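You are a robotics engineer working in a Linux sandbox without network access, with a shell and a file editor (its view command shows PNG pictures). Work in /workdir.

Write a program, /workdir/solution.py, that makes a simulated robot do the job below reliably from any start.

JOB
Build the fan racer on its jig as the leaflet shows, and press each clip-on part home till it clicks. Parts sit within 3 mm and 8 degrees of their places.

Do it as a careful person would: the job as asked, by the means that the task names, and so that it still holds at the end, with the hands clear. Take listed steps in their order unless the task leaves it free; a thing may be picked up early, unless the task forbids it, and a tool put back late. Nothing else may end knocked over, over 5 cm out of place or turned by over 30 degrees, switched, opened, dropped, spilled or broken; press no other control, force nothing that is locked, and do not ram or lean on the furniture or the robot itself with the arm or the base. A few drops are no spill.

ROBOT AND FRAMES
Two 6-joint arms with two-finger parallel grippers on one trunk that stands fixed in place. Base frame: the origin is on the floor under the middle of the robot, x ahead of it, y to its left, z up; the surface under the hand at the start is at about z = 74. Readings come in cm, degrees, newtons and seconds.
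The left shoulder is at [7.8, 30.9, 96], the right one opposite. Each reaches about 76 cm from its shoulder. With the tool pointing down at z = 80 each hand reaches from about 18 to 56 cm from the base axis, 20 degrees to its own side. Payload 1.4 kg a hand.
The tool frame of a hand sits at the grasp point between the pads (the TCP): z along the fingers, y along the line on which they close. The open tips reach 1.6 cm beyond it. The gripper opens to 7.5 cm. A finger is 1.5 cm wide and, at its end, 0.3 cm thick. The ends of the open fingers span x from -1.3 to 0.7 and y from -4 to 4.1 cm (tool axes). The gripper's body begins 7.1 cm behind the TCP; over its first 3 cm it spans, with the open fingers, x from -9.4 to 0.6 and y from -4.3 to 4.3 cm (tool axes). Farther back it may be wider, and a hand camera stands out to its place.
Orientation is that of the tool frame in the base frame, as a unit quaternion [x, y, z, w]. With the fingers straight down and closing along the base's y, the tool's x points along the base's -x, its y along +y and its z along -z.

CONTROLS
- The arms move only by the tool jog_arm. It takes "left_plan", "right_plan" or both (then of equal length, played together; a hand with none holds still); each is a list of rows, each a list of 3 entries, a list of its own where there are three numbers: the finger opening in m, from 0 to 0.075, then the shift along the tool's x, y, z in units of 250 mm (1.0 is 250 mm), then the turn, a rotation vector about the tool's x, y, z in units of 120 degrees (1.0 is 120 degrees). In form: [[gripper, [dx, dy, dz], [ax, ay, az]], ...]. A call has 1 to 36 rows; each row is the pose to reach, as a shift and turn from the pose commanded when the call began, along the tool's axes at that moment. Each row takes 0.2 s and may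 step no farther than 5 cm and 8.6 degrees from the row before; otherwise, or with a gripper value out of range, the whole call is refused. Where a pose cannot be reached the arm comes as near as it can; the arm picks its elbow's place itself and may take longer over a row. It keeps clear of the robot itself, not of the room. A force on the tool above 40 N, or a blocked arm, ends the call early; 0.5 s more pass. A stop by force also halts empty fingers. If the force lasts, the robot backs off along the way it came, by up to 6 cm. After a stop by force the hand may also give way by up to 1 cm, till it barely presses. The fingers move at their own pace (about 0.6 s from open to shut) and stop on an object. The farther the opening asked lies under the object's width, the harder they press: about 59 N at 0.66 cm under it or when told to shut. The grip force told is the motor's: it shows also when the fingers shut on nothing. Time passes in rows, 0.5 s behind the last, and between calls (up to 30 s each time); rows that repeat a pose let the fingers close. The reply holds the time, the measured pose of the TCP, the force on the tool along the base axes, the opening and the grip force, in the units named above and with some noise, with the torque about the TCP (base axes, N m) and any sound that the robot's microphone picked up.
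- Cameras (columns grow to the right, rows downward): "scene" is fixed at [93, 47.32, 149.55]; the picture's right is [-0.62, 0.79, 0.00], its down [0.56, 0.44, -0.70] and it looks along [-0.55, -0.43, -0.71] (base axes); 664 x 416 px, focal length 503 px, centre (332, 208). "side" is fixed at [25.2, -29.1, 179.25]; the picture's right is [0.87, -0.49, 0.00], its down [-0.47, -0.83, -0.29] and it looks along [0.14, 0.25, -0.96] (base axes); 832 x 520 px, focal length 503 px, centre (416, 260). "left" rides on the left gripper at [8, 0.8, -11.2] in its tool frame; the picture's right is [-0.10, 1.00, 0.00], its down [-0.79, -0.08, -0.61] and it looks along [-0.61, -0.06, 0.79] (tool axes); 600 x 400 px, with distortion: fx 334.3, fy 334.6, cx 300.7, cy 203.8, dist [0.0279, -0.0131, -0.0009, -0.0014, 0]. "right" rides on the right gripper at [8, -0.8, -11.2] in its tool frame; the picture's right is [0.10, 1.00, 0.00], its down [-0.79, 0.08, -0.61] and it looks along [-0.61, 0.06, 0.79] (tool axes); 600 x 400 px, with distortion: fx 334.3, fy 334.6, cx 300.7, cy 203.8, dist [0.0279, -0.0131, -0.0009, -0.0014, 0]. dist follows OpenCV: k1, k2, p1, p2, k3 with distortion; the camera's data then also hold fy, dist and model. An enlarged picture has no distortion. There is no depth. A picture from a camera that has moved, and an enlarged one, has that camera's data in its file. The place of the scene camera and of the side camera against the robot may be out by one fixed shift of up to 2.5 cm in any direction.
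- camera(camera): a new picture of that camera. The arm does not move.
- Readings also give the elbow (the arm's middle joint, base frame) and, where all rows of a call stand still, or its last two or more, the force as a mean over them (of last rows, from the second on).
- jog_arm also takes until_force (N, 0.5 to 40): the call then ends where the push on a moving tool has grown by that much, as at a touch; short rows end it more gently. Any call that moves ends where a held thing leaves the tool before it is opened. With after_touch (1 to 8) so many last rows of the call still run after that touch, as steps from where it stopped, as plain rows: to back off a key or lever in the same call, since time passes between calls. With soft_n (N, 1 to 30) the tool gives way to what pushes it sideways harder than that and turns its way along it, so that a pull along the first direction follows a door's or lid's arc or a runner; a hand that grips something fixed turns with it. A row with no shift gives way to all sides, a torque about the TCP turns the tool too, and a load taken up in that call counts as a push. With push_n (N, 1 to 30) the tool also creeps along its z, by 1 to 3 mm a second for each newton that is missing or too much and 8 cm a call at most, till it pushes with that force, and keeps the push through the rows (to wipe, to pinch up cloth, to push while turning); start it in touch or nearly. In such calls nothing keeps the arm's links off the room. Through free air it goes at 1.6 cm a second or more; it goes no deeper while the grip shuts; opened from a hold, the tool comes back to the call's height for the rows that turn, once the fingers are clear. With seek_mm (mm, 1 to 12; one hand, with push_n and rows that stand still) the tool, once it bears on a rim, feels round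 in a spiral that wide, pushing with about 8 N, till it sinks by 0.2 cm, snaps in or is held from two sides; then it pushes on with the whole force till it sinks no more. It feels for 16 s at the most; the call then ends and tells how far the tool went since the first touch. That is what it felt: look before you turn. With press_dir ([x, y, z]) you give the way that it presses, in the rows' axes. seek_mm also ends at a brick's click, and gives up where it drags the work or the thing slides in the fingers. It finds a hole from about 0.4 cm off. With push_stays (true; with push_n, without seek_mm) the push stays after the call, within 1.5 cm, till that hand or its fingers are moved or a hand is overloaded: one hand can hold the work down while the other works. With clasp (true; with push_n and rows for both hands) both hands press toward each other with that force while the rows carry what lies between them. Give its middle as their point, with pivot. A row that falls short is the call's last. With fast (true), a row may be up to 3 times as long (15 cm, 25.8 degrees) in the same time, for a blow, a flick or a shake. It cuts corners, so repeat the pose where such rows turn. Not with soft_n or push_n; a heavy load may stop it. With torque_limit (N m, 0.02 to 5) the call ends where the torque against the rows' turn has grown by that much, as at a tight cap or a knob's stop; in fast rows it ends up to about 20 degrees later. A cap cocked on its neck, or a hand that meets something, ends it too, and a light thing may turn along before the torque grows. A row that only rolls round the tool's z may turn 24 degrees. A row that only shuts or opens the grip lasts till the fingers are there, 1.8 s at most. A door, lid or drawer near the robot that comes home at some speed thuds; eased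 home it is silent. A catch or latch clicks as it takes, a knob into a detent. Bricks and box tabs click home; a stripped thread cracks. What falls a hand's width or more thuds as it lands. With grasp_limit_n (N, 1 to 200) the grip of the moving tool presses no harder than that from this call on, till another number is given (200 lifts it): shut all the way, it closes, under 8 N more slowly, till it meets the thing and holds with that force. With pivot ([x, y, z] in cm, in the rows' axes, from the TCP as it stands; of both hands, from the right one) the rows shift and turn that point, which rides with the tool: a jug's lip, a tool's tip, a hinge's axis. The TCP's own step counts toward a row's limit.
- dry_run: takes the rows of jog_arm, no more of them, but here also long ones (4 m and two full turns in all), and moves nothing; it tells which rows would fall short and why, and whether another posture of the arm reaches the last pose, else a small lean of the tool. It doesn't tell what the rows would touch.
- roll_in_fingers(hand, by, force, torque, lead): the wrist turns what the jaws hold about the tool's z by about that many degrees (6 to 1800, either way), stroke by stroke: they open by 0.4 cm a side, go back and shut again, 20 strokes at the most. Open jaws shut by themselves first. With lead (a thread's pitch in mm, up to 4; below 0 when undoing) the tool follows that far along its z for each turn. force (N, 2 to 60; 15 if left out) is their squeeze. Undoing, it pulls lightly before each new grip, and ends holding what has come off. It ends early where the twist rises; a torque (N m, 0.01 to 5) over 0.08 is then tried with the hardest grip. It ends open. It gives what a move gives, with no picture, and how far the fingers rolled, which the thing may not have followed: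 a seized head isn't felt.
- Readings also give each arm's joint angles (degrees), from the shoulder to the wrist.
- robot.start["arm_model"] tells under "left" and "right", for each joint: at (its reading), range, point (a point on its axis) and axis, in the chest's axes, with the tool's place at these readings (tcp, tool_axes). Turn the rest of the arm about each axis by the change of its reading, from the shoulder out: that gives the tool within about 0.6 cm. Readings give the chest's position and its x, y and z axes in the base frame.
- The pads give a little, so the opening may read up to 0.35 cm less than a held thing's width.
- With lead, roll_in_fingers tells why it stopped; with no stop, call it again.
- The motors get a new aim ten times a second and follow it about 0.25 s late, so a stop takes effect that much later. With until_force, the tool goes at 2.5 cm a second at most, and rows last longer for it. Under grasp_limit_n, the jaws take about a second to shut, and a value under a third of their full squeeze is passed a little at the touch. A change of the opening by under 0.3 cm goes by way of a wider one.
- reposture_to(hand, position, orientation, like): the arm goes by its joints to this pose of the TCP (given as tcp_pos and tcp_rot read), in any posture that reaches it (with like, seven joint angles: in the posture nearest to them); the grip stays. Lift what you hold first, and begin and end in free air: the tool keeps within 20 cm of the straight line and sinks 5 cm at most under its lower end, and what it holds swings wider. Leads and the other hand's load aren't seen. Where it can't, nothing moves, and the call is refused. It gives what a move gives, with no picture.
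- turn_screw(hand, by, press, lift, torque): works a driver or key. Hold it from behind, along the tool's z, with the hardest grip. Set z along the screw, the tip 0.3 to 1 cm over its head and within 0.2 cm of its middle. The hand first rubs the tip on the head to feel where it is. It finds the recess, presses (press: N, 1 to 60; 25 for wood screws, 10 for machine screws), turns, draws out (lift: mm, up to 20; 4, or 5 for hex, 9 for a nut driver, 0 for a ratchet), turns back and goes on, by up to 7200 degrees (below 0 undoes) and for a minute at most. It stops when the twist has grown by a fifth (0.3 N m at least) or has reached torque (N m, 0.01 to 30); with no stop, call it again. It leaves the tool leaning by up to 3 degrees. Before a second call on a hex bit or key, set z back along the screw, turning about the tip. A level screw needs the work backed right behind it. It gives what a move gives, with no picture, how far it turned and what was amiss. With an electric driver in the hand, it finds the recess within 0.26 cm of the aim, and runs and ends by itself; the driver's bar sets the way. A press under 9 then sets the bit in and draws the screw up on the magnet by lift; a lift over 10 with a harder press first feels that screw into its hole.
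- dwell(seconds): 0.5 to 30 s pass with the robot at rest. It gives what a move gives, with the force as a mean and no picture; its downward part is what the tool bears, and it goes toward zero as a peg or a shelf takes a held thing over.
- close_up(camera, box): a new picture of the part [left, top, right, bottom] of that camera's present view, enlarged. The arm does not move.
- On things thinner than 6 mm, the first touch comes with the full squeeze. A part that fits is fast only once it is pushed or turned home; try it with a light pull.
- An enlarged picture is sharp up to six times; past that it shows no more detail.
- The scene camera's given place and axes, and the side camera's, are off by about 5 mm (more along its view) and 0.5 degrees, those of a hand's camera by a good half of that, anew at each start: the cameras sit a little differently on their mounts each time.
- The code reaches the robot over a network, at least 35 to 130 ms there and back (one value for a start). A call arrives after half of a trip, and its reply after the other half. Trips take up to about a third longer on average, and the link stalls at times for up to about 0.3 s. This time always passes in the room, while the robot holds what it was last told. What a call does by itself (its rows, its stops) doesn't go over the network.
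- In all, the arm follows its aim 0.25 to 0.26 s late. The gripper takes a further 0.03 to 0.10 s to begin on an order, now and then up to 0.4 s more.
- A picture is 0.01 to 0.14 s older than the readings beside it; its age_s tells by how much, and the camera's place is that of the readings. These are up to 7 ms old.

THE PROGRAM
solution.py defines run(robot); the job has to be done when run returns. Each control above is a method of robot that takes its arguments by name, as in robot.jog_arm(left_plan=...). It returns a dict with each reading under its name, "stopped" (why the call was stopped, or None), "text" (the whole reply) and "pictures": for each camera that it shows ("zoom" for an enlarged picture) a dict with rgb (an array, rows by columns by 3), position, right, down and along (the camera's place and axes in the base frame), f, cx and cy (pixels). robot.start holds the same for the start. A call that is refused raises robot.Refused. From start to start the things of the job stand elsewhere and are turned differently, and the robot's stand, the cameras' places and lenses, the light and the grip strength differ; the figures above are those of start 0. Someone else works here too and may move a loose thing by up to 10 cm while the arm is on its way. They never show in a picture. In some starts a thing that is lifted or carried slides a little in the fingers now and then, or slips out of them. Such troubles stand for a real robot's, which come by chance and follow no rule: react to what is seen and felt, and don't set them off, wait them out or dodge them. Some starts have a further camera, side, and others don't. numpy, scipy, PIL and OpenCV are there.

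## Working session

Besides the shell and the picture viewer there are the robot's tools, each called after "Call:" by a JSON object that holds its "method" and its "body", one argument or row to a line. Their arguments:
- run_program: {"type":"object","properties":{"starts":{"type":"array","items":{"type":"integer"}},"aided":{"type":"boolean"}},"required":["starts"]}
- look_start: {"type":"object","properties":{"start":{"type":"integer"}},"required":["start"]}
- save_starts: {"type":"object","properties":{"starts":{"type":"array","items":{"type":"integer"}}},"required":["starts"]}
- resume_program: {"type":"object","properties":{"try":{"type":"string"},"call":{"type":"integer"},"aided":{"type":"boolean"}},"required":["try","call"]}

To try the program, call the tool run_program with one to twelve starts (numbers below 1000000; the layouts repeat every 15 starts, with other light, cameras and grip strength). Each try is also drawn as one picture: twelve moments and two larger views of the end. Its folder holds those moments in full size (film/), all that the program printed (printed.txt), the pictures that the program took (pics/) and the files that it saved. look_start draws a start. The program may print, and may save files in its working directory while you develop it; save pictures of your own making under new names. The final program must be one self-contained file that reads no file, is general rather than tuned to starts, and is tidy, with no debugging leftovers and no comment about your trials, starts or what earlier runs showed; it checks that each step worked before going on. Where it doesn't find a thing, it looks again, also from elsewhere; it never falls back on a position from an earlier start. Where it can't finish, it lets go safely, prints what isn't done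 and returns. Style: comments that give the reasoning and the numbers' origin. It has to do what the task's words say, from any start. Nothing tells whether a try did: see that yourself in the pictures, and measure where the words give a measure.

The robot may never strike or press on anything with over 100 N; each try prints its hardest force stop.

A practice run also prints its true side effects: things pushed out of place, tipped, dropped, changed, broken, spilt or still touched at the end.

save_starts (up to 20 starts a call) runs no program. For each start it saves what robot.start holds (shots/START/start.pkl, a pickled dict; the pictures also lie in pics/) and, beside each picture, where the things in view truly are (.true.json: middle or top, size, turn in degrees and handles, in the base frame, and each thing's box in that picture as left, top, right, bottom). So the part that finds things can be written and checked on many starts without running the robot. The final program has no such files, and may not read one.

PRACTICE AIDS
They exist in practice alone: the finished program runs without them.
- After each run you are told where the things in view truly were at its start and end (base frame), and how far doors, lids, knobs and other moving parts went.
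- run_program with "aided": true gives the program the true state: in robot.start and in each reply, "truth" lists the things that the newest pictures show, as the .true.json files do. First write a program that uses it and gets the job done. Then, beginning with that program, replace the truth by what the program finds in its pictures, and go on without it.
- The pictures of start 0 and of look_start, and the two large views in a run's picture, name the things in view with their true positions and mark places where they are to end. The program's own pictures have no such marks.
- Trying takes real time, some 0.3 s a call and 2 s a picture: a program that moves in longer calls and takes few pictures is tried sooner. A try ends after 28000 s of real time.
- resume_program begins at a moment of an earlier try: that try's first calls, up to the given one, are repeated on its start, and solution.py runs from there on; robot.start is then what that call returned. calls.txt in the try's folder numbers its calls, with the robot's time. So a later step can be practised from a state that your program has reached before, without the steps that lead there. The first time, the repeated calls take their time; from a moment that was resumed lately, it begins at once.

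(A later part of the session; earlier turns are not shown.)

```bash
cd /workdir && cat src/g_bench.py
```

```text
# ---------------------------------------------------------------------------------------------
# The bench: what is where, and how the hands look and move about on it.
# ---------------------------------------------------------------------------------------------
class Trouble(Exception):
    """A step didn't work; the part has to be looked for again."""


class Part(Thing):
    """A part of the kit. It is sure once it has been inspected closely, till something touches it.
    It is doubted if it may be the other way round than it is thought to be."""

    def __init__(self, kind, T):
        super().__init__(SHAPES[kind], T, 0)
        self.kind, self.step, self.detours = kind, None, 0
        self.sure = self.doubted = self.clipped = False

    @property
    def centre(self):
        return apply(self.node.T, self.shape.middle)


def spread_of(degrees, cm, axes=np.eye(3)):
    both = np.kron(np.eye(2), axes)
    return both @ np.diag(np.r_[rad(np.ones(3) * degrees), np.ones(3) * cm] ** 2) @ both.T


def tool_axes(heading, tilt, roll=0):
    """The tool pointing down, leant outward by tilt along a heading, and rolled."""
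    return turn(EZ, heading) @ turn(EY, 180 - tilt) @ turn(EZ, roll)


def hand_model(opening):
    """What the hand hides from its own camera."""
    return Shape(fingers_model(opening, HIDDEN, 0.1) + [box((-9.4, 0.7), (-4.8, 4.8), (-11, -6.9), HIDDEN, trust=0)])


def leaning(slants, step):
    """Frames whose z points down, straight or at some slants toward headings a step apart, each rolled in many ways."""
    ways = [(0, 0)] + list(product(range(0, 360, step), slants))
    return np.array([tool_axes(heading, slant, roll) for heading, slant in ways for roll in range(0, 360, 20)])


SIGHT_LINES, PRODDING_LINES = leaning((15, 30, 42, 54), 30), leaning((14, 28, 40, 50, 60, 68), 15)
PAST_THE_TIPS = unit([0, -0.15, 1])     # a ray of a hand's camera that passes just beyond the fingertips


class Listener:
    """Stands in for the robot, and counts its stops and the clips that hold: one snaps as it takes and pops as it lets go."""

    def __init__(self, robot):
        self.robot, self.start, self.latest, self.refused = robot, robot.start, robot.start, robot.Refused
        self.snaps = self.clicks = self.stops = 0

    def __getattr__(self, control):
        def call(**arguments):
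            reply = getattr(self.robot, control)(**arguments)
            if control != "close_up":
                self.latest, self.stops = reply, self.stops + bool(reply["stopped"])
                if reply["stopped"]: LOG(f" <STOP {reply['stopped'][:90]} t={reply['time']}>", end="")  #D
            for line in reply["text"].splitlines():
                if line.startswith("heard"):
                    self.snaps += line.count("snap")
                    self.clicks += line.count("snap") - line.count("pop")
                    LOG(f" <{line[7:]} {control} t={reply.get('time')}>", end="")  #D
            return reply
        return call


class Bench:
    """The robot, and what it knows of the things on the table."""

    def __init__(self, robot):
        self.robot = Listener(robot)
        self.arms = [Arm(self.robot, side) for side in SIDES]
        self.rng, self.tints = np.random.default_rng(0), dict.fromkeys(SIDES, np.zeros(3))
        self.parts, self.hands, self.lost, self.shunned, self.mapped = [], [], [], [], (None, None)
        self.arm, self.held, self.hold, self.leaflet = self.arms[0], None, None, None

    def lay_out(self, mat):
        """Besides the table there are the beam that bears the arms, the walls of the room beside it, and the
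        pegs that the guard stands on till it is taken."""
        self.mat, self.car = mat, mat @ CHASSIS_ON_MAT
        self.chassis = Thing(CHASSIS_SHAPE, self.car)
        self.fixed = [Thing(MAT_SHAPE, mat, lines=MAT_LINES), self.chassis]
        self.room = [([box((0, BEAM[0]), (-42, 42), (0, BEAM[1] + 2), ROOM)], np.eye(4)),
                     ([box((-70, 70), (s * 62, s * 90), (-70, 70), ROOM) for s in BOTH], mat),
                     ([peg(2 * s - 0.48, -21.98, BOARD) for s in BOTH], mat)]

    @property
    def things(self):
        return self.fixed + self.parts + self.hands

    def space(self, *without, unknown=()):
        """The heights of all that isn't held. Unknown are places where a part as tall as the guard might stand."""
        solids = [(t.shape, t.node.T) for t in self.things if t not in (*without, self.held)] + self.room
        # The leaflet stands somewhere behind the mat; till it has been seen, all of that side is left alone.
        leaflets = [self.leaflet] if self.leaflet is not None else [self.mat @ shift(19, y, -1.2) for y in (-12, 20)]
        solids += [(LEAFLET_SHAPE, T) for T in leaflets]
        if len(unknown):
            (x0, y0, _), (x1, y1, _) = unknown.min(0), unknown.max(0)
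            solids.append(([box((x0 - 2, x1 + 2), (y0 - 2, y1 + 2), (TABLE_Z, MAT_Z + 8.5), ROOM)], np.eye(4)))
        key = np.round([T @ np.r_[shape[0].middle, 1] + T[0] for shape, T in solids], 2).tolist()
        if key != self.mapped[0]:
            self.mapped = key, Space(solids)
        return self.mapped[1]

    # ---- moving

    def check(self, reply):
        if reply["stopped"]:
            raise Trouble(f"the arm was stopped: {reply['stopped']}")

    def way_to(self, arm, goal, space):
        """The true angles on a swing to a pose, drawn up and in as far as it takes to pass 2 cm clear of everything.
        An elbow that is folded already may have to open instead, to keep the hand off the robot."""
        start, end = arm.angles, arm.flex.angles(goal)
        load = apply(arm.eye @ self.hold, self.held.shape.hull) if self.held and arm is self.arm else np.zeros((0, 3))
        ramp, best = np.linspace(0, 1, 40)[:, None], None
        lifts = ((0, 0), (4, 3), (8, 4), (8, 12), (14, 8), (14, 20), (22, 15), (22, 30), (32, 30), (32, 50))
        for tightest, (up, fold) in product((HIGHEST[2], 125), lifts):
            folds = [np.clip(tightest - a[2], -fold, fold) for a in (start, end)]
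            raised = [np.clip(a + (0, -up, f, (up - f) / 2, 0, 0), np.minimum(LOWEST, a), np.maximum(HIGHEST, a))
                      for a, f in zip((start, end), folds)]
            corners = [start, *raised, end]
            way = np.vstack([a + (b - a) * ramp[::step] for a, b, step in zip(corners, corners[1:], (3, 1, 3))])
            tools = arm.flex.tool(way)
            carried = load @ tools[:, :3, :3].swapaxes(1, 2) + tools[:, None, :3, 3]
            points = np.concatenate([*gripper_points(tools, max(arm.opening, arm.width), 0), carried], 1)
            steps = np.array([apart(a, b) for a, b in zip(tools, tools[1:])])
            rows = np.r_[0, np.cumsum((steps / (4.2, 7.4)).max(1) + 1e-9)]
            wide, near = space.clearance(points, 6), space.clearance(points, 4)
            wanted = np.minimum(np.minimum(wide[0] + rows, wide[-1] + rows[-1] - rows), 1.0)
            own = own_room(arm.side, way - arm.flex.values[:6])
            short = max((wanted - wide).max(), 3 * (min(near[0], near[-1], 0.5) - near).max(), (min(own[0], own[-1], 0) - own.min()) / 2)
            if best is None or short < best[0]:
                best = short, way, rows
            if short < 0.2:
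                break
        short, way, rows = best
        if short > 1.5: self.log(f"   (way short by {short:.1f})")  #D
        marks = np.r_[np.linspace(0, max(rows[-1] - 0.4, 0), int(rows[-1]) + 2)[1:], rows[-1]]
        return np.array([np.interp(marks, rows, joint) for joint in way.T]).T

    def swing(self, arm, goal, space):
        """An arm that ends half a centimetre or more off may have lost its aim, and goes once more."""
        for again in range(2):
            self.check(arm.follow(self.way_to(arm, goal, space)))
            if arm.astray or apart(arm.tool, goal)[0] > 0.5:
                arm.come_to_rest()
            if not arm.astray and (again or apart(arm.tool, goal)[0] < 0.5):
                return
            self.log(f"   (astray {apart(arm.tool, goal)[0]:.2f})", arm.joints.round(), arm.aimless or (inverse(arm.side, arm.aim) - arm.joints).round(1))  #D
            arm.regain_aim()
        arm.barred.append(goal)
        raise Trouble(f"the {arm.side} arm doesn't get where it is sent")

    def park(self, arm, space):
        side = SIDES[arm.side]
        goal = moved(tool_axes(30 * side, 10), (29, 44 * side, 101))
        if norm(arm.tool[:3, 3] - goal[:3, 3]) > 8:
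            self.swing(arm, goal, space)

    def travel(self, arm, goal, space=None):
        """Brings one arm to a pose; the other makes way first."""
        space = space or self.space()
        for other in self.arms:
            if other is not arm:
                self.park(other, space)
        self.arm = arm
        self.swing(arm, goal, space)

    # ---- looking

    def picture(self, camera, view=None, point=None, radius=0):
        """A camera's whole picture, or the part of a view of it that lies within radius of a point."""
        height, width = self.robot.start["pictures"][camera]["rgb"].shape[:2]
        size = np.array([width, height])
        middle, half = size / 2, size / 2
        if view is not None:
            half = half * np.clip(radius * view.f / norm(point - view.eye.T[:3, 3]) / half[1], 1 / 6, 1)
            middle = np.clip(view.pixels(point), half, size - half)
        return self.robot.close_up(camera=camera, box=[int(v) for v in np.r_[middle - half, middle + half]])["pictures"]["zoom"]

    def closer(self, view, point, radius):
        return View(self.picture(self.arm.side, view, point, radius), view.eye, view.tint, view.hand)

    def expect(self, view):
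        """Places the hand's camera, and the part that is held, where the arm's readings put them."""
        arm = self.arm
        view.slopes = arm.flex.slopes(arm.joints, arm.slack, arm.eye[:3, 3])
        view.eye = Node(arm.tool @ arm.eye, spread=view.slopes @ arm.flex.spread @ view.slopes.T)
        if self.held:
            self.held.node = Node(view.eye.T @ self.hold)
        view.tint = mat_tint(view, self.things)

    def hand_view(self):
        """A picture of the hand's camera, with the camera placed by the mat and the chassis in it. Where
        those aren't made out, it isn't locked and stays where the readings put it."""
        arm = self.arm
        arm.come_to_rest()
        picture = self.picture(arm.side)
        arm.note_pose(camera_pose(picture) @ inv(arm.eye_read))
        arm.flex.unsettle(0.04)
        view, spread = View(picture, None, self.tints[arm.side], (hand_model(arm.width), inv(arm.eye))), arm.flex.spread.copy()
        for again in range(3):
            self.expect(view)
            at_point = arm.flex.slopes(arm.joints, arm.slack, 6 * EZ)[3:]
            doubt = np.sqrt(np.trace(at_point @ arm.flex.spread @ at_point.T))
            if doubt > 0.7 or again:
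                align_roughly(view, self.things, self.rng)
                view.tint = mat_tint(view, self.things)
            fit = Fit([view], self.things, (1.2, 0.7, 0.4, 0.2) if doubt > 0.3 or again else (0.5, 0.25))
            # A fit that has gone astray finds under a tenth of the edges. One that is a square of the mat off misses the chassis.
            (lines, line_count, _), (edges, edge_count, _) = fit.support(printed=True), fit.support(self.chassis)
            view.locked = (edges > 0.25 and edge_count > 30) or (lines > 0.2 and line_count > 15 and doubt < 2 and (edges > 0.1 or edge_count < 60))
            if view.locked:
                self.tints[arm.side] = view.tint
                return view
            arm.flex.unsettle(0.3)
        self.log(f"   (unlocked {lines:.2f}/{line_count} {edges:.2f}/{edge_count} doubt {doubt:.1f})", self.shots + 1)  #D
        arm.flex.spread = spread
        self.expect(view)
        return view

    def look(self):
        """A view from where the hand is, which also tells the arm more about itself."""
        view = self.hand_view()
        fit = None  #D
        if view.locked:
            fit = Fit([view], self.things, (0.12,))
            self.arm.flex.learn(view.slopes, view.eye)
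        self.watch(fit, [view])  #D
        view.eye = Node(view.eye.T)
        return view

    def measure(self, part, belief):
        """Measures a lying part anew, from a belief (a node), and returns the share of its edges that were found.
        If it is as good as hidden, that tells nothing, and the share is a middling one."""
        view = self.hand_view()
        part.node = belief
        views, weight, part.weight = [view, self.closer(view, part.centre, part.shape.radius + 0.8)], part.weight, 1.0
        fit = Fit(views, self.things, (0.4, 0.2, 0.1, 0.06))
        self.watch(fit, views)  #D
        self.arm.flex.learn(view.slopes, view.eye)
        part.node, part.weight = Node(part.node.T), weight
        share, _, shown = fit.support(part)
        if shown < 12: self.log(f" (shown {shown:.1f})", end="")  #D
        return (share * shown + 0.3 * 2) / (shown + 2)

    def find_fingers(self, view):
        """The share of the open fingers' edges that a view shows, and the camera's pose on the tool by them. It may sit
        7 mm off on its mount, too far for the edges to pull it in, so the fit begins from several sides."""
        view.hand, found = None, []
        for offset in product((-0.4, 0, 0.4), repeat=3):
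            fingers = Thing(fingers_model(self.arm.width, BLACK), Node(view.eye.T @ inv(self.arm.eye), 0.35, 0.3))
            fingers.node.T = fingers.node.T @ shift(*offset)
            fit = Fit([view], self.things + [fingers], (0.5, 0.3, 0.18, 0.1, 0.06), spacing=4)
            found.append((fit.support(fingers)[0], inv(fingers.node.T) @ view.eye.T))
        self.log("cal", self.arm.side, np.sort([f[0] for f in found])[::-5], max(found, key=lambda pair: pair[0])[1][:3, 3] - self.arm.eye[:3, 3])  #D
        return max(found, key=lambda pair: pair[0])

    def calibrate(self, arm, space):
        """Looks at the chassis from two postures or more, till it is clear how the camera sits on its mount."""
        side, locks, best = SIDES[arm.side], 0, (0.25, arm.eye)
        for ahead, aside, tilt, roll in ((-8, 8, 12, 0), (-10, 8, 28, 25), (-12, 3, 20, -20), (-9, 12, 10, 40), (-13, 6, 30, 0)):
            self.travel(arm, moved(tool_axes(-10 * side, tilt, roll * side), self.car[:3, 3] + (ahead, aside * side, 13)), space)
            view = self.look()
            if view.locked:
                locks, best = locks + 1, max(best, self.find_fingers(view), key=lambda pair: pair[0])
            if locks > 1 and best[0] > 0.42:
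                break
        if locks < 2:
            raise Trouble(f"the {arm.side} camera doesn't make out the chassis")
        before, arm.eye = arm.eye, best[1]
        arm.flex.values[36:] = gap(arm.flex.mounts()[1] @ before @ inv(arm.eye), np.eye(4))

    # ---- finding the parts

    def lookouts(self, arm, space, eyes):
        """The tool poses that put a camera's ray past the fingertips along the z of some frames, and their costs."""
        tools = eyes @ pose(aligning(PAST_THE_TIPS, EZ)) @ inv(arm.eye)
        costs = stance_costs(arm, space, tools, WIDEST, 0, 0 * EZ)
        costs[space.clearance(gripper_points(tools, WIDEST, 0)[0], 6) < 0] = np.inf
        return tools, costs

    def look_at(self, point, radius, earlier):
        """Views a point from close by and aslant, from a side that the earlier views don't show."""
        space, ways, options = self.space(), -SIGHT_LINES[:, :3, 2], []
        dislike = 8 * np.abs(ways[:, 2] - (0.68 if earlier else 0.8))
        dislike += 5 * (space.clearance(point + ways[:, None] * (radius + np.arange(0.5, 12, 0.5))[:, None], 3) < 0)
        for view in earlier:
            dislike += 12 * np.maximum(ways @ unit(view.eye.T[:3, 3] - point) - 0.65, 0)
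        for arm, distance in product(self.arms, (19, 23, 28, 34)):
            tools, costs = self.lookouts(arm, space, shift(*point) @ SIGHT_LINES @ shift(0, 0, -distance))
            costs += dislike + distance / 4 + norm(arm.flex.angles(tools) - arm.angles, axis=1) / 80 + (arm is not self.arm)
            options.append((costs.min(), arm, tools[costs.argmin()]))
        cost, arm, tool = min(options, key=lambda option: option[0])
        if not np.isfinite(cost):
            raise Trouble("neither camera gets a sight of it")
        arm.opening = WIDEST
        self.travel(arm, tool, space)
        return self.look()

    def tour(self, space, places):
        """A few pairs of an arm and a tool pose from which the cameras see some places about twice each."""
        options, sights, prices = [], [], []
        for arm in self.arms:
            eyes = self.rng.choice(SIGHT_LINES, 4000)
            eyes[:, :3, 3] = self.rng.choice(places, 4000) - eyes[:, :3, 2] * self.rng.uniform(24, 34, (4000, 1))
            tools, costs = self.lookouts(arm, space, eyes)
            tools, costs = tools[costs < 5], costs[costs < 5]
            view = View(self.robot.start["pictures"][arm.side], Node(arm.eye))
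            grid = view.grid(10).swapaxes(0, 1)
            free = cast(arm.eye[:3, 3], view.rays(grid.reshape(-1, 2)), [(hand_model(0), np.eye(4))])[1] < 0
            free = cv2.erode(np.pad(free.reshape(grid.shape[:2]), 1).astype(np.uint8), np.ones((5, 5)))
            pixels = view.pixels((places - tools[:, None, :3, 3]) @ tools[:, :3, :3])
            cells = np.clip(pixels / 10 + 1, 0, np.array(free.shape) - 1).astype(int)
            rays = (tools @ arm.eye)[:, None, :3, 3] - places
            sharp = np.minimum(30 / norm(rays, axis=-1), 1) ** 2 * (unit(rays)[..., 2] > 0.55)
            options += [(arm, tool) for tool in tools]
            sights.append(free[cells[..., 0], cells[..., 1]] * sharp)
            prices.append(costs)
        sights, prices, need, chosen = np.vstack(sights), np.concatenate(prices), np.ones(len(places)), []
        while options and len(chosen) < 18 and np.mean(need > 0.2) > 0.02:
            best = (sights @ need / (1 + prices / 8)).argmax()
            chosen.append(options[best])
            need, prices[best] = need * (1 - 0.75 * sights[best]), np.inf
        return sorted(chosen, key=lambda option: (option[0].side, -abs(option[1][1, 3])))

    def places(self, point, reach, ground):
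        """A grid of the places within reach of a point, a centimetre over the ground. Nothing lies
        beyond the table's near edge, and the arms reach nothing that is far behind the mat."""
        low, high = apply(self.mat, [(-19.5, -58, 0), (28, 58, 0)])
        xs, ys, _ = (np.arange(max(c - reach, a), min(c + reach, b), 0.5) for c, a, b in zip(np.clip(point, low, high), low, high))
        grid = level_grid(xs, ys, 0.0)
        grid[..., 2] = np.maximum(ground.height(grid), TABLE_Z) + 1
        return grid

    def ground(self):
        """What a loose part may lie on."""
        return Space([(t.shape, t.node.T) for t in self.fixed + [part for part in self.parts if part.step is not None]])

    def missing(self):
        kinds = [kind for kind, _ in STEPS]
        for part in self.parts:
            kinds.remove(part.kind)
        return kinds

    def forget(self, part):
        self.log("   LOST", part.kind, apply(inv(self.mat), part.centre))  #D
        self.parts.remove(part)
        self.lost.append(part.centre)

    def clues(self, views, but=None):
        """The clues in some views for what isn't known. Loose parts that they show to be gone are forgotten."""
        clues = [Clues(view, self.fixed) for view in views]
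        for part in [part for part in self.parts if part is not but and part.step is None and is_gone(clues, part)]:
            self.forget(part)
        known = [part for part in self.parts if part is not but] + ([] if self.leaflet is None else [Thing(LEAFLET_SHAPE, self.leaflet)])
        for clue, thing in product(clues, known):
            clue.cover(thing)
        return clues

    def survey(self, point, reach):
        """Looks over the table within reach of a point for the parts that are missing."""
        ground, views = self.ground(), []
        places = self.places(point, reach, ground)
        likely = places[::6, ::6].reshape(-1, 3)
        likely = likely[(np.abs(apply(inv(self.mat), likely)[:, :2]) < (21, 46)).all(1) | (reach < 30)]
        space = self.space(unknown=likely)
        for arm, tool in self.tour(space, likely):
            arm.opening = 0.0       # shut fingers hide less
            self.travel(arm, tool, space)
            views.append(self.look())
        clues = self.clues(views)
        if self.leaflet is None and reach > 30:
            self.leaflet = find_leaflet(clues, self.mat)
            clues = self.clues(views)
        found = identify(clues, places, self.missing(), ground, self.rng, self.shunned) if clues else []
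        self.log(f"survey {reach}: {len(views)} views", "" if reach > 30 else [(k, (inv(self.mat) @ T)[:2, 3].round().tolist()) for k, T in found], end=" ")  #D
        self.parts += [Part(kind, T) for kind, T in found]
        self.log("missing", self.missing())  #D

    def inspect(self, part):
        """Finds out just how a part lies, from as many sides as it takes; it is forgotten if it isn't there."""
        views, close, verdict, ground = [], [], None, self.ground()
        centre, radius = part.centre, part.shape.radius
        for count in range(1, 7):
            views.append(self.look_at(centre, radius, views))
            close.append(self.closer(views[-1], centre, radius + 1.5))
            self.watch(None, close[-1:], 1)  #D
            if count < 2:
                continue
            clues = self.clues(views, but=part)
            searches = [Search(part.kind, clues, patch, ground, self.rng)
                        for patch in patches(clues, self.places(centre, 4 + radius / 2, ground), KINDS[part.kind].paint)]
            search = max(searches, key=lambda s: s.merit, default=None)
            if search is None or search.share < FAINT:
                break
            verdict = Verdict(search, close, [Thing(t.shape, t.node.T, 0) for t in self.things if t is not part])
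            found = apply(verdict.T if verdict.support > 0.2 else search.poses[0], part.shape.middle)
            # A close-up that was aimed beside the part shows too little of it.
            centred, centre = norm(found - centre) < 2 or count > 2, found
            if verdict.support > 0.28 and verdict.margin > 0.04 and centred or count > 3 and verdict.support < 0.2:
                break
        self.log(f" inspect {part.kind} {count} views", verdict and f"sup {verdict.support:.2f} margin {verdict.margin:.2f} at {apply(inv(self.mat), centre).round(1)} tilt {deg(np.arccos(min(verdict.T[2, 2], 1))):.0f}", self.shots)  #D
        if verdict is None or verdict.support < 0.2:
            self.shunned += [(part.kind, centre)] * (verdict is not None)
            self.forget(part)
            raise Trouble(f"the {part.kind} isn't where it was thought to be")
        part.node, part.sure, part.doubted = Node(verdict.T), True, verdict.margin < 0.025 and not part.detours
```

```bash
cd /workdir && cat dev/replay.py dev/dbg.py dev/xp.py dev/lgy.sh; ls dev | tr '\n' ' '; grep -n "pylon" src/b_models.py; sed -n '/^def pylon/,/^def /p' src/b_models.py
```

```text
exec(open('dev/setup.py').read())
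def run_views(run,first,last,s):
    """locked whole views number first..last (in order of taking)"""
    f=f'/tmp/rv_{run}_{first}_{last}.pkl'; M=matpose(s); fixed=[Thing(MAT_SHAPE,M,lines=MAT_LINES),Thing(CHASSIS_SHAPE,M@CHASSIS_ON_MAT)]
    files=[x for x in sorted(glob.glob(f'runs/{run}/pics/*_zoom.json'),key=lambda x:int(x.split('/')[-1].split('_')[0]))]
    out=[]; poses=pickle.load(open(f,'rb')) if os.path.exists(f) else {}
    for x in files[first-1:last]:
        d=json.load(open(x)); d['rgb']=cv2.imread(x[:-4]+'png')[...,::-1].copy(); T=camera_pose(d); side='left' if T[1,3]>0 else 'right'; sg=SIDES[side]
        e=camera_pose(dict(position=(8,.8*sg,-11.2),right=unit((-.1*sg,1,0)),down=unit((-.79,-.08*sg,-.61)),along=unit((-.61,-.06*sg,.79))))
        v=View(d,Node(T if poses.get(x) is None else poses[x],1.2,4),np.zeros(3),(hand_model(.6),inv(e))); v.tint=mat_tint(v,fixed)
        if x not in poses:
            align_roughly(v,fixed,rng); v.tint=mat_tint(v,fixed); fit=Fit([v],fixed,(1.2,.7,.4,.2,.12)); poses[x]=v.eye.T
            if fit.support(printed=True)[0]<.25: poses[x]=None
        if poses[x] is None: continue
        v.eye=Node(poses[x]); v.tint=mat_tint(v,fixed); out.append(v)
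    pickle.dump({k:p for k,p in poses.items()},open(f,'wb'))
    return out,fixed,M

import pickle,traceback
np.set_printoptions(suppress=True,precision=2,linewidth=170)
def _draw(view,fit):
    im=np.ascontiguousarray(np.clip(view.rgb[...,::-1],0,255).astype(np.uint8))
    for m in (fit.marks if fit else []):
        if m.view is view:
            px=view.pixels(apply(m.thing.node.T,m.points))
            for p,a in zip(px,m.agreed):
                c=(0,255,0) if a>.4 else (0,255,255) if a>.1 else (0,0,255)
                cv2.circle(im,tuple(int(v) for v in np.round((p-.5)*8)),5,c,-1,cv2.LINE_AA,3)
    return np.ascontiguousarray(im[::-1,::-1]) if view.hand is not None else im
def _watch(self,fit,views,first=0):
    self.shots+=not first
    for k,v in enumerate(views): cv2.imwrite(f'w{self.shots:03d}_{k+first}.jpg',_draw(v,fit),[cv2.IMWRITE_JPEG_QUALITY,85])
def LOG(*a,**k):
    with open('log.txt','a') as f: print(*a,file=f,**k)
Bench.watch,Bench.shots,Bench.log=_watch,0,staticmethod(LOG)
Bench.show=lambda self,g:"%.1f,%.1f,%.1f° %.2f,%.2f,%.2f"%(*deg(g[:3]),*g[3:])
_run=run
def run(robot):
    try: _run(robot)
    except Exception: LOG(traceback.format_exc()); print(traceback.format_exc()[-300:])
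    LOG('END cpu',time.process_time())
# ---- dev abort
class Abort(BaseException): pass
LIMIT=[2900]
_getattr=Listener.__getattr__
def _ga(self,control):
    f=_getattr(self,control)
    def call(**a):
        r=f(**a)
        if 'truth' in r: TRUTH[:]=r['truth']
        if r.get('time',0)>LIMIT[0]: raise Abort()
        return r
    return call
TRUTH=[]
Listener.__getattr__=_ga
_run2=run
def run(robot):
    try: _run2(robot)
    except Abort: LOG('ABORT'); print('abort')
def truth(self,*names):
    out=[]
    for t in TRUTH:
        if any(n in t['name'] for n in names):
            out.append("%s %.2f,%.2f,%.2f t%s y%s"%(t['name'].split()[-1],*apply(inv(self.car),t['centre']),t['tilt'],t['yaw']))
    LOG(' TRUE',*out,sep=' | ')
def truth(self,*names):
    out=[]
    for t in TRUTH:
        p=apply(inv(self.car),t['centre'])
        if any(n in t['name'] for n in names) and abs(p[1])<6 and abs(p[0])<17:
            out.append("%s %.2f,%.2f,%.2f t%s y%s"%(t['name'].split()[-1][:4],*p,t['tilt'],t['yaw']))
    if out: LOG(' TRUE',*out,sep=' | ')
_accept=Job.accept
def _acc(self,part,step):
    r=_accept(self,part,step); truth(self,*((part.kind[:5],) if not 10<step<14 else ('pylon','motor','clamp','prop'))); return r
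Job.accept=_acc
LIMIT[0]=1100
Job.left=property(lambda self:[s for s in range(10,14) if all(p.step!=s for p in self.parts)])
MODES={(60,-10):'A',(55,5):'A',(50,0):'A',(55,0):'B',(50,-10):'B',(50,-5):'C',(55,-5):'C',(50,5):'C',(60,0):'B'}
_att=Job.attempt
def _attempt(self,step):
    if step==13:
        mode=MODES.get(tuple(int(v) for v in (self.car[:2,3]/5).round()*5),'A'); g=self.grasps_of('propeller'); n=self.__dict__.setdefault('xn',0)
        if not hasattr(g,'w0'): g.w0=g.weakness.copy()
        chord,tips,three=g.width<3,g.width>6,(g.width>3)&(g.width<6)
        p=next((p for p in self.parts if p.kind=='propeller'),None); onpost=p is not None and p.centre[2]>MAT_Z+1.1 and p.centre[1]<self.mat[1,3]-28
        LOG('MODE',mode,'onpost',onpost)
        if mode=='A' and onpost: g.weakness=g.w0+20*~chord-4*chord
        elif mode!='A' and onpost:
            g.weakness=g.w0+20*~tips-5*tips
            if not p.sure: self.inspect(p)
            p.doubted=True
        elif not n:
            self.xn=1; g.weakness=g.w0+(20*tips if mode=='C' else 20*~tips-4*tips if mode=='B' else 0)
            if p is not None and not p.sure: self.inspect(p)
            if p is not None: p.doubted=False
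    return _att(self,step)
Job.attempt=_attempt
_take=Job.take
def _tk(self,route):
    _take(self,route)
    if route.part.kind=='propeller': LOG(' grasp',self.grasp,'toolz in part',route.grasps.tool[self.grasp][:3,2])
Job.take=_tk
_press=Job.press
def _pr(self,goal,snaps):
    r=_press(self,goal,snaps)
    if self.held.kind=='propeller': LOG(' carxy',(apply(inv(self.car),apply(goal,self.felt(goal))))[1:],end='')
    return r
Job.press=_pr
#!/bin/sh
# compact log: RUN from to max
W=${W:-200} dev/lgx.sh "$@" | grep -v '^ inspect.*2 views sup \.[3-9]' | grep -v '^ *$' | sed -E 's/ g[0-9.]*\/[0-9]* g/ g/; s/ in hand [^ ]* / ih /; s/ accept (\S+ \S+) .*/ accept \1/; s/ open \S+ jump / jump /'
P.json Q.json Q_battery.json Q_bumper.json Q_clamp.json Q_fin.json Q_guard.json Q_jumper.json Q_keeper.json Q_lamp.json Q_motor.json Q_propeller.json Q_pylon.json Q_strap.json Q_wheels.json base.py cam_005.pkl cam_006_start8.pkl cam_007_start10.pkl cam_007_start2.pkl cam_008.pkl camerr.py cj.py dbg.py dv.py e1.py e2.py e3.py e4.py fake.py fit_battery.png fit_bumper.png fit_clamp.png fit_fin.png fit_guard.png fit_jumper.png fit_keeper.png fit_lamp.png fit_motor.png fit_propeller.png fit_pylon.png fit_strap.png fit_wheels.png fitkin.py founda.pkl foundb.pkl foundc.pkl foundx.pkl foundy.pkl kin.py kin0.py leaf1.png leaf2.png lg.py lgx.sh lgy.sh lib.py mk.sh mont.py paints.pkl plot.py pm.py rd.py rect.py replay.py riva.pkl rivb.pkl setup.py sf.py sheet.py sheet0.png sheet1.png stitch.py sub.py sv.py t1.py t10.py t11.py t12.py t13.py t14.py t15.py t16.py t17.py t18.py t19.py t2.py t20.py t21.py t22.py t23.py t24.py t25.py t26.py t27.py t28.py t29.py t3.py t30.py t31.py t32.py t33.py t34.py t35.py t36.py t37.py t38.py t4.py t40.py t41.py t42.py t43.py t44.py t45.py t46.py t47.py t48.py t49.py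 t5.py t50.py t51.py t52.py t53.py t54.py t55.py t56.py t57.py t58.py t59.py t6.py t60.py t61.py t62.py t63.py t7.py t8.py t9.py tones.npy truths.py v.png v1.png v2.png w.py x1.py x10.py x11.py x2.py x3.py x4.py x5.py x6.py x7.py x8.py x9.py xp.py 114:def pylon_model():
166:    jumper=jumper_model(), strap=bridge(0.8, 2.41, 2.15, 1.46, 1.8, BLACK), pylon=pylon_model(), motor=motor_model(),
def pylon_model():
    """The tray's front wall is the lower one, to let the motor's tabs pass."""
    pieces = [slab(1.8, 1.29, 0.25, (0, 1.15), ORANGE, 0.06, facets=2),
              box((-1.17, 1.17), (-0.84, 0.84), (1.05, 2.7), ORANGE, 0.08), box((-2.26, 2.26), (-1.74, 1.74), (2.63, 3.0), ORANGE)]
    for s, height in zip(BOTH, (3.3, 3.72)):
        pieces += [wall(s * 1.43, s, 0.31, (3.0, 4.0), 0, (-2.26, 2.26), ORANGE),
                   wall(s * 1.95, s, 0.31, (3.0, height), 1, (-1.43, 1.43), ORANGE, slope=0.2),
                   box((-1.22, 1.22), (s * 1.74, s * 2.1), (2.9, 3.25), ORANGE, trust=0.3)]
        pieces += [wall(t * 0.93, t, 0.29, (3.25, 4.0), 1, (s * 1.74, s * 2.1), ORANGE, 0.1) for t in BOTH]
    return pieces


def motor_model():
```

```bash
cd /workdir && grep -h "inspect pylon" runs/0[2-3]*/log.txt | cut -c1-140; cat src/b_models.py | sed -n 60,187p
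```

```text
 inspect pylon 2 views sup 0.50 margin 0.09 at [13.4  3.6  2. ] tilt 0 143
 inspect pylon 2 views sup 0.59 margin 0.09 at [-5.5 -5.5  2. ] tilt 0 150
 inspect pylon 2 views sup 0.61 margin 0.13 at [-12.1 -35.9   2. ] tilt 0 121
 inspect pylon 2 views sup 0.58 margin 0.10 at [ 18.6 -25.7   0.7] tilt 0 200
 inspect pylon 2 views None 271
 inspect pylon 2 views None 348
 inspect pylon 2 views sup 0.50 margin 0.06 at [13.4  3.6  2. ] tilt 0 149
 inspect pylon 2 views sup 0.68 margin 0.10 at [13.6 -8.   2. ] tilt 0 143
 inspect pylon 2 views None 206
 inspect pylon 2 views sup 0.60 margin 0.11 at [-3.8  7.3  2. ] tilt 0 158
 inspect pylon 2 views None 284
 inspect pylon 3 views sup 0.05 margin 0.00 at [ 4.2 -1.8  7.9] tilt 37 328
 inspect pylon 2 views sup 0.51 margin 0.05 at [ 13.2 -23.    2. ] tilt 0 173
 inspect pylon 2 views None 233
 inspect pylon 2 views None 357
 inspect pylon 3 views sup 0.51 margin 0.07 at [ -0.3 -38.9   1.4] tilt 20 23
 inspect pylon 2 views sup 0.59 margin 0.04 at [ 15.3 -33.8   2. ] tilt 0 23
 inspect pylon 2 views sup 0.51 margin 0.08 at [ 13.9 -39.3   1.4] tilt 23 22
 inspect pylon 2 views sup 0.66 margin 0.10 at [-9.3 -4.3  2. ] tilt 0 29
 inspect pylon 3 views sup 0.55 margin 0.06 at [10.5  6.5  2. ] tilt 0 24
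 inspect pylon 2 views sup 0.60 margin 0.06 at [  5.  -16.7   2. ] tilt 0 23
 inspect pylon 2 views sup 0.53 margin 0.08 at [ -8.9 -21.9   2. ] tilt 0 24
 inspect pylon 2 views sup 0.57 margin 0.08 at [-15.9 -23.9   2. ] tilt 0 24
 inspect pylon 2 views sup 0.50 margin 0.06 at [-2.2  7.5  2. ] tilt 0 24
 inspect pylon 2 views sup 0.59 margin 0.10 at [-12.2 -35.9   2. ] tilt 0 23
 inspect pylon 2 views sup 0.55 margin 0.07 at [ 13.2 -23.    2. ] tilt 0 23
 inspect pylon 2 views sup 0.55 margin 0.08 at [ -0.3 -39.    1.4] tilt 20 169
 inspect pylon 2 views sup 0.64 margin 0.06 at [13.4  3.6  2. ] tilt 0 153
 inspect pylon 2 views sup 0.50 margin 0.06 at [-2.2  7.3  2. ] tilt 0 156
 inspect pylon 6 views sup 0.36 margin 0.00 at [ 19.7 -24.1   0.6] tilt 74 200
 inspect pylon 3 views sup 0.54 margin 0.05 at [-6.   5.8  1.8] tilt 74 208
 inspect pylon 2 views sup 0.56 margin 0.12 at [ 18.6 -25.7   0.8] tilt 0 143
 inspect pylon 3 views sup 0.56 margin 0.04 at [  5.  -16.7   2. ] tilt 0 157
 inspect pylon 2 views sup 0.53 margin 0.10 at [-12.2 -35.9   2. ] tilt 0 124
 inspect pylon 4 views sup 0.03 margin 0.01 at [ 4.6 -1.3  5.2] tilt 91 312
 inspect pylon 2 views sup 0.60 margin 0.07 at [ 13.2 -23.    2. ] tilt 0 169
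 inspect pylon 2 views sup 0.57 margin 0.10 at [-14.3 -15.9   2. ] tilt 0 150
 inspect pylon 2 views sup 0.59 margin 0.09 at [-14.6 -34.8   2. ] tilt 0 147
 inspect pylon 2 views sup 0.59 margin 0.07 at [ 15.3 -33.8   2. ] tilt 0 123
 inspect pylon 6 views sup 0.33 margin 0.01 at [ 19.7 -24.1   0.5] tilt 74 162
 inspect pylon 4 views sup 0.52 margin 0.06 at [-7.2 -1.7  1.8] tilt 74 171
 inspect pylon 2 views sup 0.52 margin 0.07 at [ 13.9 -39.3   1.3] tilt 23 133
 inspect pylon 2 views sup 0.53 margin 0.08 at [ -0.3 -38.9   1.4] tilt 20 135
 inspect pylon 2 views sup 0.53 margin 0.07 at [13.4  3.6  2. ] tilt 0 125
 inspect pylon 2 views sup 0.60 margin 0.08 at [  5.  -16.7   2. ] tilt 0 132
 inspect pylon 2 views sup 0.59 margin 0.11 at [13.6 -8.   2. ] tilt 0 147
 inspect pylon 2 views sup 0.65 margin 0.11 at [ -8.9 -21.9   2. ] tilt 0 180
 inspect pylon 2 views sup 0.54 margin 0.09 at [-15.9 -23.9   2. ] tilt 0 149
 inspect pylon 2 views sup 0.58 margin 0.10 at [-12.2 -35.9   2. ] tilt 0 119
 inspect pylon 2 views sup 0.62 margin 0.07 at [ 13.2 -23.    2. ] tilt 0 157
 inspect pylon 2 views sup 0.60 margin 0.10 at [-14.3 -15.9   2. ] tilt 0 163
 inspect pylon 3 views sup 0.53 margin 0.05 at [-14.6 -34.8   2. ] tilt 0 151
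 inspect pylon 6 views sup 0.37 margin 0.00 at [ 19.7 -24.1   0.6] tilt 74 129
 inspect pylon 5 views sup 0.45 margin 0.04 at [-7.1  0.4  1.8] tilt 74 139
 inspect pylon 2 views sup 0.59 margin 0.12 at [ 18.6 -25.8   0.8] tilt 0 24
 inspect pylon 2 views sup 0.48 margin 0.31 at [ -0.3 -38.9   1.4] tilt 20 23
 inspect pylon 2 views sup 0.51 margin 0.09 at [-14.3 -15.9   2. ] tilt 0 24
 inspect pylon 2 views sup 0.62 margin 0.12 at [-14.6 -34.8   2. ] tilt 0 23
 inspect pylon 2 views sup 0.62 margin 0.09 at [ 15.3 -33.8   2. ] tilt 0 20
 inspect pylon 2 views None 28
 inspect pylon 2 views sup 0.52 margin 0.06 at [ -6.1 -14.5   2. ] tilt 0 35
 inspect pylon 2 views sup 0.48 margin 0.14 at [ 13.9 -39.3   1.3] tilt 23 22
 inspect pylon 2 views sup 0.68 margin 0.10 at [13.4  3.6  2. ] tilt 0 24
 inspect pylon 2 views None 33
 inspect pylon 2 views sup 0.62 margin 0.10 at [-3.6 12.9  2. ] tilt 0 40
 inspect pylon 2 views sup 0.62 margin 0.11 at [13.6 -8.   2. ] tilt 0 23
        pieces += [box((x - 0.9, x + 0.9), (s * 2.44, s * 3.0), (-1.4, -0.17), BOARD, 0.03, 0.5) for x in (-3.7, 7.8)]
        pieces += [peg(-12.4, s * 0.9), peg(-4.5, s * 1.93), peg(-0.7, s * 0.7, BRASS), peg(10, s * 2.0)]
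        pieces.append(box((-2.03, 4.39), (s * 0.51, s * 0.89), (-0.1, 0.005), COPPER))
        for a in AXLES:
            pieces += [peg(a + s * 0.9, 0), box((a - 0.18, a + 0.18), (s * 1.7, s * 2.31), (0, 0.44), WHITE)]
            pieces += [wall(a + t * 0.18, t, 0.48, (0, 1.2), 1, (s * 1.7, s * 2.31), WHITE, 0.23, 0.36) for t in BOTH]
        end = -4.525 + s * 2.475     # the battery's bay
        pieces.append(wall(end, s, 0.31, (0, 0.7), 1, (-1.35, 1.35), WHITE))
        pieces += [wall(t * 1.35, t, 0.31, (0, 0.7), 0, (end + s * 0.31, end - s * 0.6), WHITE) for t in BOTH]
    return pieces


def wheels_model():
    """Its origin is the middle of the axle."""
    tyres = [lathe([(s * 2.61, WHEEL), (s * 3.47, WHEEL)], 1, (0, 0, 0), BLACK, 24) for s in BOTH]
    return tyres + [lathe([(-2.61, 0.15), (2.61, 0.15)], 1, (0, 0, 0), STEEL, 10)]


def battery_model():
    top, inside = (1.56, 1.684), (-1.29, 1.29)
    return [box((-2.43, 2.11), (-1.32, 1.32), (0, 1.68), PRINT, 0.1),
            box((-2.4, -1.11), inside, top, WHITE, 0.05), box((1.67, 2.08), inside, top, WHITE, 0.05),
            box((2, 2.114), (-1.22, 1.22), (0.1, 1.58), BLACK, trust=0),
            box((-2.434, -2.3), (-1.22, 1.22), (0.1, 1.58), CHROME, trust=0),
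            *(lathe([(2.11, r), (2.44, r)], 0, (0, y, 0.84), STEEL, 8, 0.2) for y, r in ((-0.65, 0.27), (0.65, 0.37)))]


def bridge(half_x, half_y, tall, inner, under, paint):
    """A bar on two legs."""
    xs = (-half_x, half_x)
    legs = [box(xs, (s * inner, s * half_y), (0, under + 0.1), paint, 0.05) for s in BOTH]
    return [box(xs, (-half_y, half_y), (under, tall), paint, 0.05)] + legs


def keeper_model():
    legs = [box((s * 0.25, s * 1.395), (-1.4, 1.4), (0, 0.95), BLUE, 0.06) for s in BOTH]
    return [box((-1.395, 1.395), (-1.4, 1.4), (0.85, 1.49), BLUE, 0.06)] + legs


def jumper_model():
    """Only the two holes in its underside tell that from its top."""
    holes = [lathe([(-0.005, 0.28), (0.02, 0.28)], 2, (0, s * 0.7, 0), HOLE, 10) for s in BOTH]
    return [slab(0.7, 1.3, 0.35, (0, 1.97), RED, 0.1)] + holes


def bumper_model():
    return [slab(1.2, 2.89, 0.82, (0, 1.25), ORANGE, 0.06)] + [peg(0, s * 1.9, ORANGE, 1.25, 0.75) for s in BOTH]


def lamp_model():
    dome = [(0.95, 0.71), (1.26, 0.7), (1.6, 0.59), (1.78, 0.33)]
    return [lathe([(0, 0.75), (0.95, 0.75)], 2, (0, 0, 0), CHROME), lathe(dome, 2, (0, 0, 0), YELLOW, smooth=True)]


def pylon_model():
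    """The tray's front wall is the lower one, to let the motor's tabs pass."""
    pieces = [slab(1.8, 1.29, 0.25, (0, 1.15), ORANGE, 0.06, facets=2),
              box((-1.17, 1.17), (-0.84, 0.84), (1.05, 2.7), ORANGE, 0.08), box((-2.26, 2.26), (-1.74, 1.74), (2.63, 3.0), ORANGE)]
    for s, height in zip(BOTH, (3.3, 3.72)):
        pieces += [wall(s * 1.43, s, 0.31, (3.0, 4.0), 0, (-2.26, 2.26), ORANGE),
                   wall(s * 1.95, s, 0.31, (3.0, height), 1, (-1.43, 1.43), ORANGE, slope=0.2),
                   box((-1.22, 1.22), (s * 1.74, s * 2.1), (2.9, 3.25), ORANGE, trust=0.3)]
        pieces += [wall(t * 0.93, t, 0.29, (3.25, 4.0), 1, (s * 1.74, s * 2.1), ORANGE, 0.1) for t in BOTH]
    return pieces


def motor_model():
    """Its origin is the middle of the can; the shaft points along x."""
    r, at = MOTOR_RADIUS, (0, 0, 0)
    return [lathe([(-1.885, r - 0.06), (-1.825, r), (1.825, r), (1.885, r - 0.06)], 0, at, STEEL, 24),
            lathe([(-2.16, 0.49), (2.14, 0.49)], 0, at, STEEL, 12), lathe([(2.14, 0.115), (3.3, 0.115)], 0, at, STEEL, 10),
            *(box((-2.48, -1.885), (-0.17, 0.17), (s * 0.76, s * 0.8), BRASS) for s in BOTH)]


def propeller_model():
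    """Its z runs along the hub, from the mouth of the hole to the nose. A station of a blade is its
    radius, its two edges and their heights."""
    stations = ((0.4, 0.5, -0.4, 0.88, 0.2), (1.0, 1.04, -0.77, 0.9, 0.12), (1.6, 1.3, -0.96, 0.89, 0.12),
                (2.2, 1.35, -1.0, 0.87, 0.14), (2.8, 1.16, -0.8, 0.79, 0.2), (3.39, 0.7, -0.23, 0.65, 0.38))
    rims = np.array([[(r, y, z + skin) for y, z in ((a, za), (b, zb)) for skin in (-0.03, 0.03)] for r, a, b, za, zb in stations])
    blades = [Piece(apply(turn(EZ, angle), rims[k:k + 2].reshape(-1, 3)), PINK, smooth=True)
              for angle in (63.3, 183.3, 303.3) for k in range(len(rims) - 1)]
    return [lathe([(0, 0.6), (0.9, 0.56), (1.0, 0.45)], 2, (0, 0, 0), PINK, 14)] + blades


def guard_model():
    """The spokes lie toward its rear."""
    def ring(radii, xs, count, trust):
        fair, step = 2 / (1 + np.cos(np.pi / count)), 2 * np.pi / count
        return [prism([(fair * r * np.sin(a), GUARD_MIDDLE - fair * r * np.cos(a)) for r in radii for a in (k * step, (k + 1) * step)],
                      0, xs, BLACK, trust=trust) for k in range(count)]

    rear = (0.1, 0.39)
    spoke = np.array([(0, r, w) for r in (0.95, 3.72) for w in (-0.09, 0.09)])
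    spokes = [prism(apply(turn(EX, 60 * k), spoke)[:, 1:] + (0, GUARD_MIDDLE), 0, rear, BLACK, trust=0.7) for k in range(6)]
    rings = ring((3.71, 3.97), (-0.59, 0.59), 24, 1) + ring((2.17, 2.37), rear, 14, 0.5) + ring((0.72, 0.96), rear, 8, 0.5)
    return [box((-0.59, 0.59), (-2.41, 2.41), (0, 1.1), BLACK, 0.04)] + rings + spokes


def fin_model():
    blade = [(-0.9, 1.1), (0.9, 1.1), (2.38, 3.4), (2.38, 7.25), (0.35, 7.25), (-0.9, 4.37)]
    return [slab(1.06, 0.8, 0.32, (0, 1.15), ORANGE, 0.06, facets=2), prism(blade, 1, (-0.1, 0.1), ORANGE)]


SHAPES = {kind: Shape(pieces) for kind, pieces in dict(
    wheels=wheels_model(), keeper=keeper_model(), battery=battery_model(), bumper=bumper_model(), lamp=lamp_model(),
    jumper=jumper_model(), strap=bridge(0.8, 2.41, 2.15, 1.46, 1.8, BLACK), pylon=pylon_model(), motor=motor_model(),
    clamp=bridge(0.9, 2.1, 2.97, 1.76, 2.67, BLUE), propeller=propeller_model(), guard=guard_model(), fin=fin_model()).items()}
# To the fingers, the motor's two tabs are one broad stub.
FELT_SHAPES = dict(SHAPES, motor=Shape(motor_model() + [lathe([(-2.48, 1.1), (-1.885, 1.1)], 0, (0, 0, 0), BRASS)]))
MAT_SHAPE, CHASSIS_SHAPE = Shape(mat_model()), Shape(chassis_model())
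# The leaflet is an A3 sheet that leans back by 1 in 2. Its origin is the middle of its foot.
LEAFLET_SHAPE = Shape([prism([(0, 0), (13.4, 26.8), (14, 0)], 1, (-21, 21), ROOM, trust=0)])
MAT_LINES = np.array([[(x, -36, 0), (x, 36, 0)] for x in range(-15, 16, 5)] + [[(-15, y, 0), (15, y, 0)] for y in range(-35, 36, 5)], float)
CHASSIS_ON_MAT = shift(4.52, 0.02, PLATE_Z - MAT_Z) @ turn(EZ, -90)

# A finger's sections from its tip back: z, the x of its slanting edge, and how far its inner and its
# outer face lie outside the opening. Its straight edge is at x = 0.6.
TIP = 1.6
FINGER = np.array([(TIP, -0.58, 0.01, 0.31), (-1.08, -3.0, 0.09, 0.78), (-5, -6.7, 0.45, 2.38), (-7.2, -9.4, 0.6, 2.9)])
BACK = unit([-0.35, 0, -1])     # along the middle of the fingers' wedge: drawn back this way, both edges gain room


def fingers_model(opening, paint, grown=0.0):
    r = 0.06
    sections = [[(x, opening / 2 + y, min(z, TIP - r)) for x in (back + r, 0.6 - r) for y in (inner + r, outer - r)]
                for z, back, inner, outer in FINGER]
    return Shape(Piece(np.vstack(sections[k:k + 2]) * (1, s, 1), paint, r + grown, trust=k < 2, smooth=True) for s in BOTH for k in range(3))
```

```bash
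cd /workdir && grep -n "STEP 13" -A14 runs/031_start11/log.txt | cut -c1-700 | head -40; grep -h "holds" runs/030_*/log.txt | grep -o "touch clamp.*holds[^]]*]" | cut -c1-260
```

```text
29:STEP 13 propeller t=463 cpu=36
30-MODE A onpost True
31- inspect propeller 2 views sup 0.65 margin 0.13 at [  0.8 -30.8   1.5] tilt 0 62
32- aside guard
33- inspect guard 2 views sup 0.58 margin 0.18 at [ -0.5 -22.    4.2] tilt 0 64
34- take right cost 12.0 w 1.18/3.5 weak 1.4 tilt 18 [0.60 0.05 0] [0.68 0.06 0] g1.15/22 g1.11/59 off 0.13 sup 0.47 in hand 1.6,-0.1,-0.2° 0.04,-0.06,-0.04 67
35- h0.61 open +1.21 jump 0.05,0.04,0.07 set down at [ -9. -19.   0.] tilt 0 sup 0.62 -0.1,-0.3,-0.6° -0.13,0.03,-0.03 69
36-MODE A onpost True
37- gauge 0.44 -1.5,0.3,0.2° 0.04,0.06,0.02 73
38- take right cost 11.4 w 2.45/3.1 weak 1.0 tilt 26 [0.61 0.01 0] [0.67 0.01 1] g2.26/12 g2.18/56 off 0.12 sup 0.51 in hand -1.7,-2.1,-0.8° 0.04,0.11,0.09 76
39- grasp 46 toolz in part [-0.41 -0.18 -0.9 ]
40- h0.40 touch clamp left 3.0 at [ 0. -0.  3.] z [ 0.6  0.6 -0.5] 0.09,0.11,0.06 0.08,0.11,-0.29 <STOP stopped in row 2 (left hand): the arm was blocked (hand on something outside); the command t=589.4> 0.28,0.30,0.27 holds [-0.3 -0.3  0.1] 79
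41-  in [0. 0.] h0.45 h0.37 (0.04,0.02) <pop jog_arm t=608.4> F0:-0.19,-0.19,0.75 F3:0.02,-0.15,0.50 F5:0.18,0.26,-0.78 carxy [-0.17  4.6 ] miss 81
42-  in [0.  0.1] h0.43 h0.45 (-0.12,0.16) h0.45 (-0.03,-0.00) F0:-0.05,0.12,0.62 F3:-0.09,0.46,-0.15 F5:0.18,0.62,-0.59 carxy [-0.6   4.39] miss 84
43-  in [ 0.05 -0.15] h0.44 <regain> h0.49 (-0.41,0.18) h0.42 (0.09,0.06) h0.47 (-0.10,0.20) h0.48 (-0.30,0.18) F0:-0.38,0.18,0.16 F3:-0.40,0.57,-0.21 F5:-0.10,0.62,-0.45 carxy [-0.47  4.36] miss 89
touch clamp left 2.0 at [-0.1 -0.   3. ] z [ 0.6  0.2 -0.8] <pop jog_arm t=1481.0> 0.19,0.15,-0.06 0.09,0.06,-0.27 0.15,0.03,-0.37 holds [1.8 0.  8.4]
touch clamp left 2.0 at [0.1 0.  3. ] z [ 0.6  0.2 -0.8] 0.00,-0.04,0.02 -0.06,-0.07,-0.12 -0.10,-0.11,-0.20 holds [ 0.3 -0.5  7.4]
touch clamp left 2.7 at [-0.  0.  3.] z [ 0.6  0.6 -0.5] -0.02,-0.03,-0.01 -0.10,-0.04,-0.22 -0.12,-0.10,-0.39 holds [-0.5 -0.9  6.8]
touch clamp left 2.3 at [-0.1  0.   3. ] z [ 0.6  0.3 -0.8] 0.08,-0.05,-0.04 <pop jog_arm t=1582.8> 0.03,-0.06,-0.23 -0.01,-0.11,-0.32 holds [ 0.3 -1.7  7.9]
touch clamp left 2.2 at [-0.1  0.   3. ] z [ 0.6  0.3 -0.8] 0.00,0.08,0.01 -0.06,0.04,-0.18 -0.09,0.06,-0.31 holds [ 0.2 -0.5  7.1]
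touch clamp left 2.3 at [-0.1  0.   3. ] z [ 0.6  0.3 -0.8] -0.06,-0.11,-0.13 -0.11,-0.16,-0.28 -0.16,-0.21,-0.44 holds [-0.3  1.   7.7]
touch clamp left 2.1 at [0.1 0.  3. ] z [ 0.6  0.2 -0.8] 0.04,-0.06,-0.04 <pop jog_arm t=1367.1> 0.00,-0.10,-0.15 -0.03,-0.11,-0.31 holds [-1.5  1.9  9.1]
touch clamp left 2.1 at [0.1 0.  3. ] z [ 0.6  0.2 -0.8] -0.04,-0.05,0.05 -0.09,-0.09,-0.13 -0.11,-0.14,-0.22 holds [ 1.  -0.8  7.9]
touch clamp left 2.1 at [0.1 0.  3. ] z [ 0.6  0.2 -0.8] -0.01,0.04,-0.05 -0.07,-0.01,-0.16 <pop jog_arm t=1517.5> -0.17,-0.03,-0.35 holds [-2.6  2.7  9.5]
```

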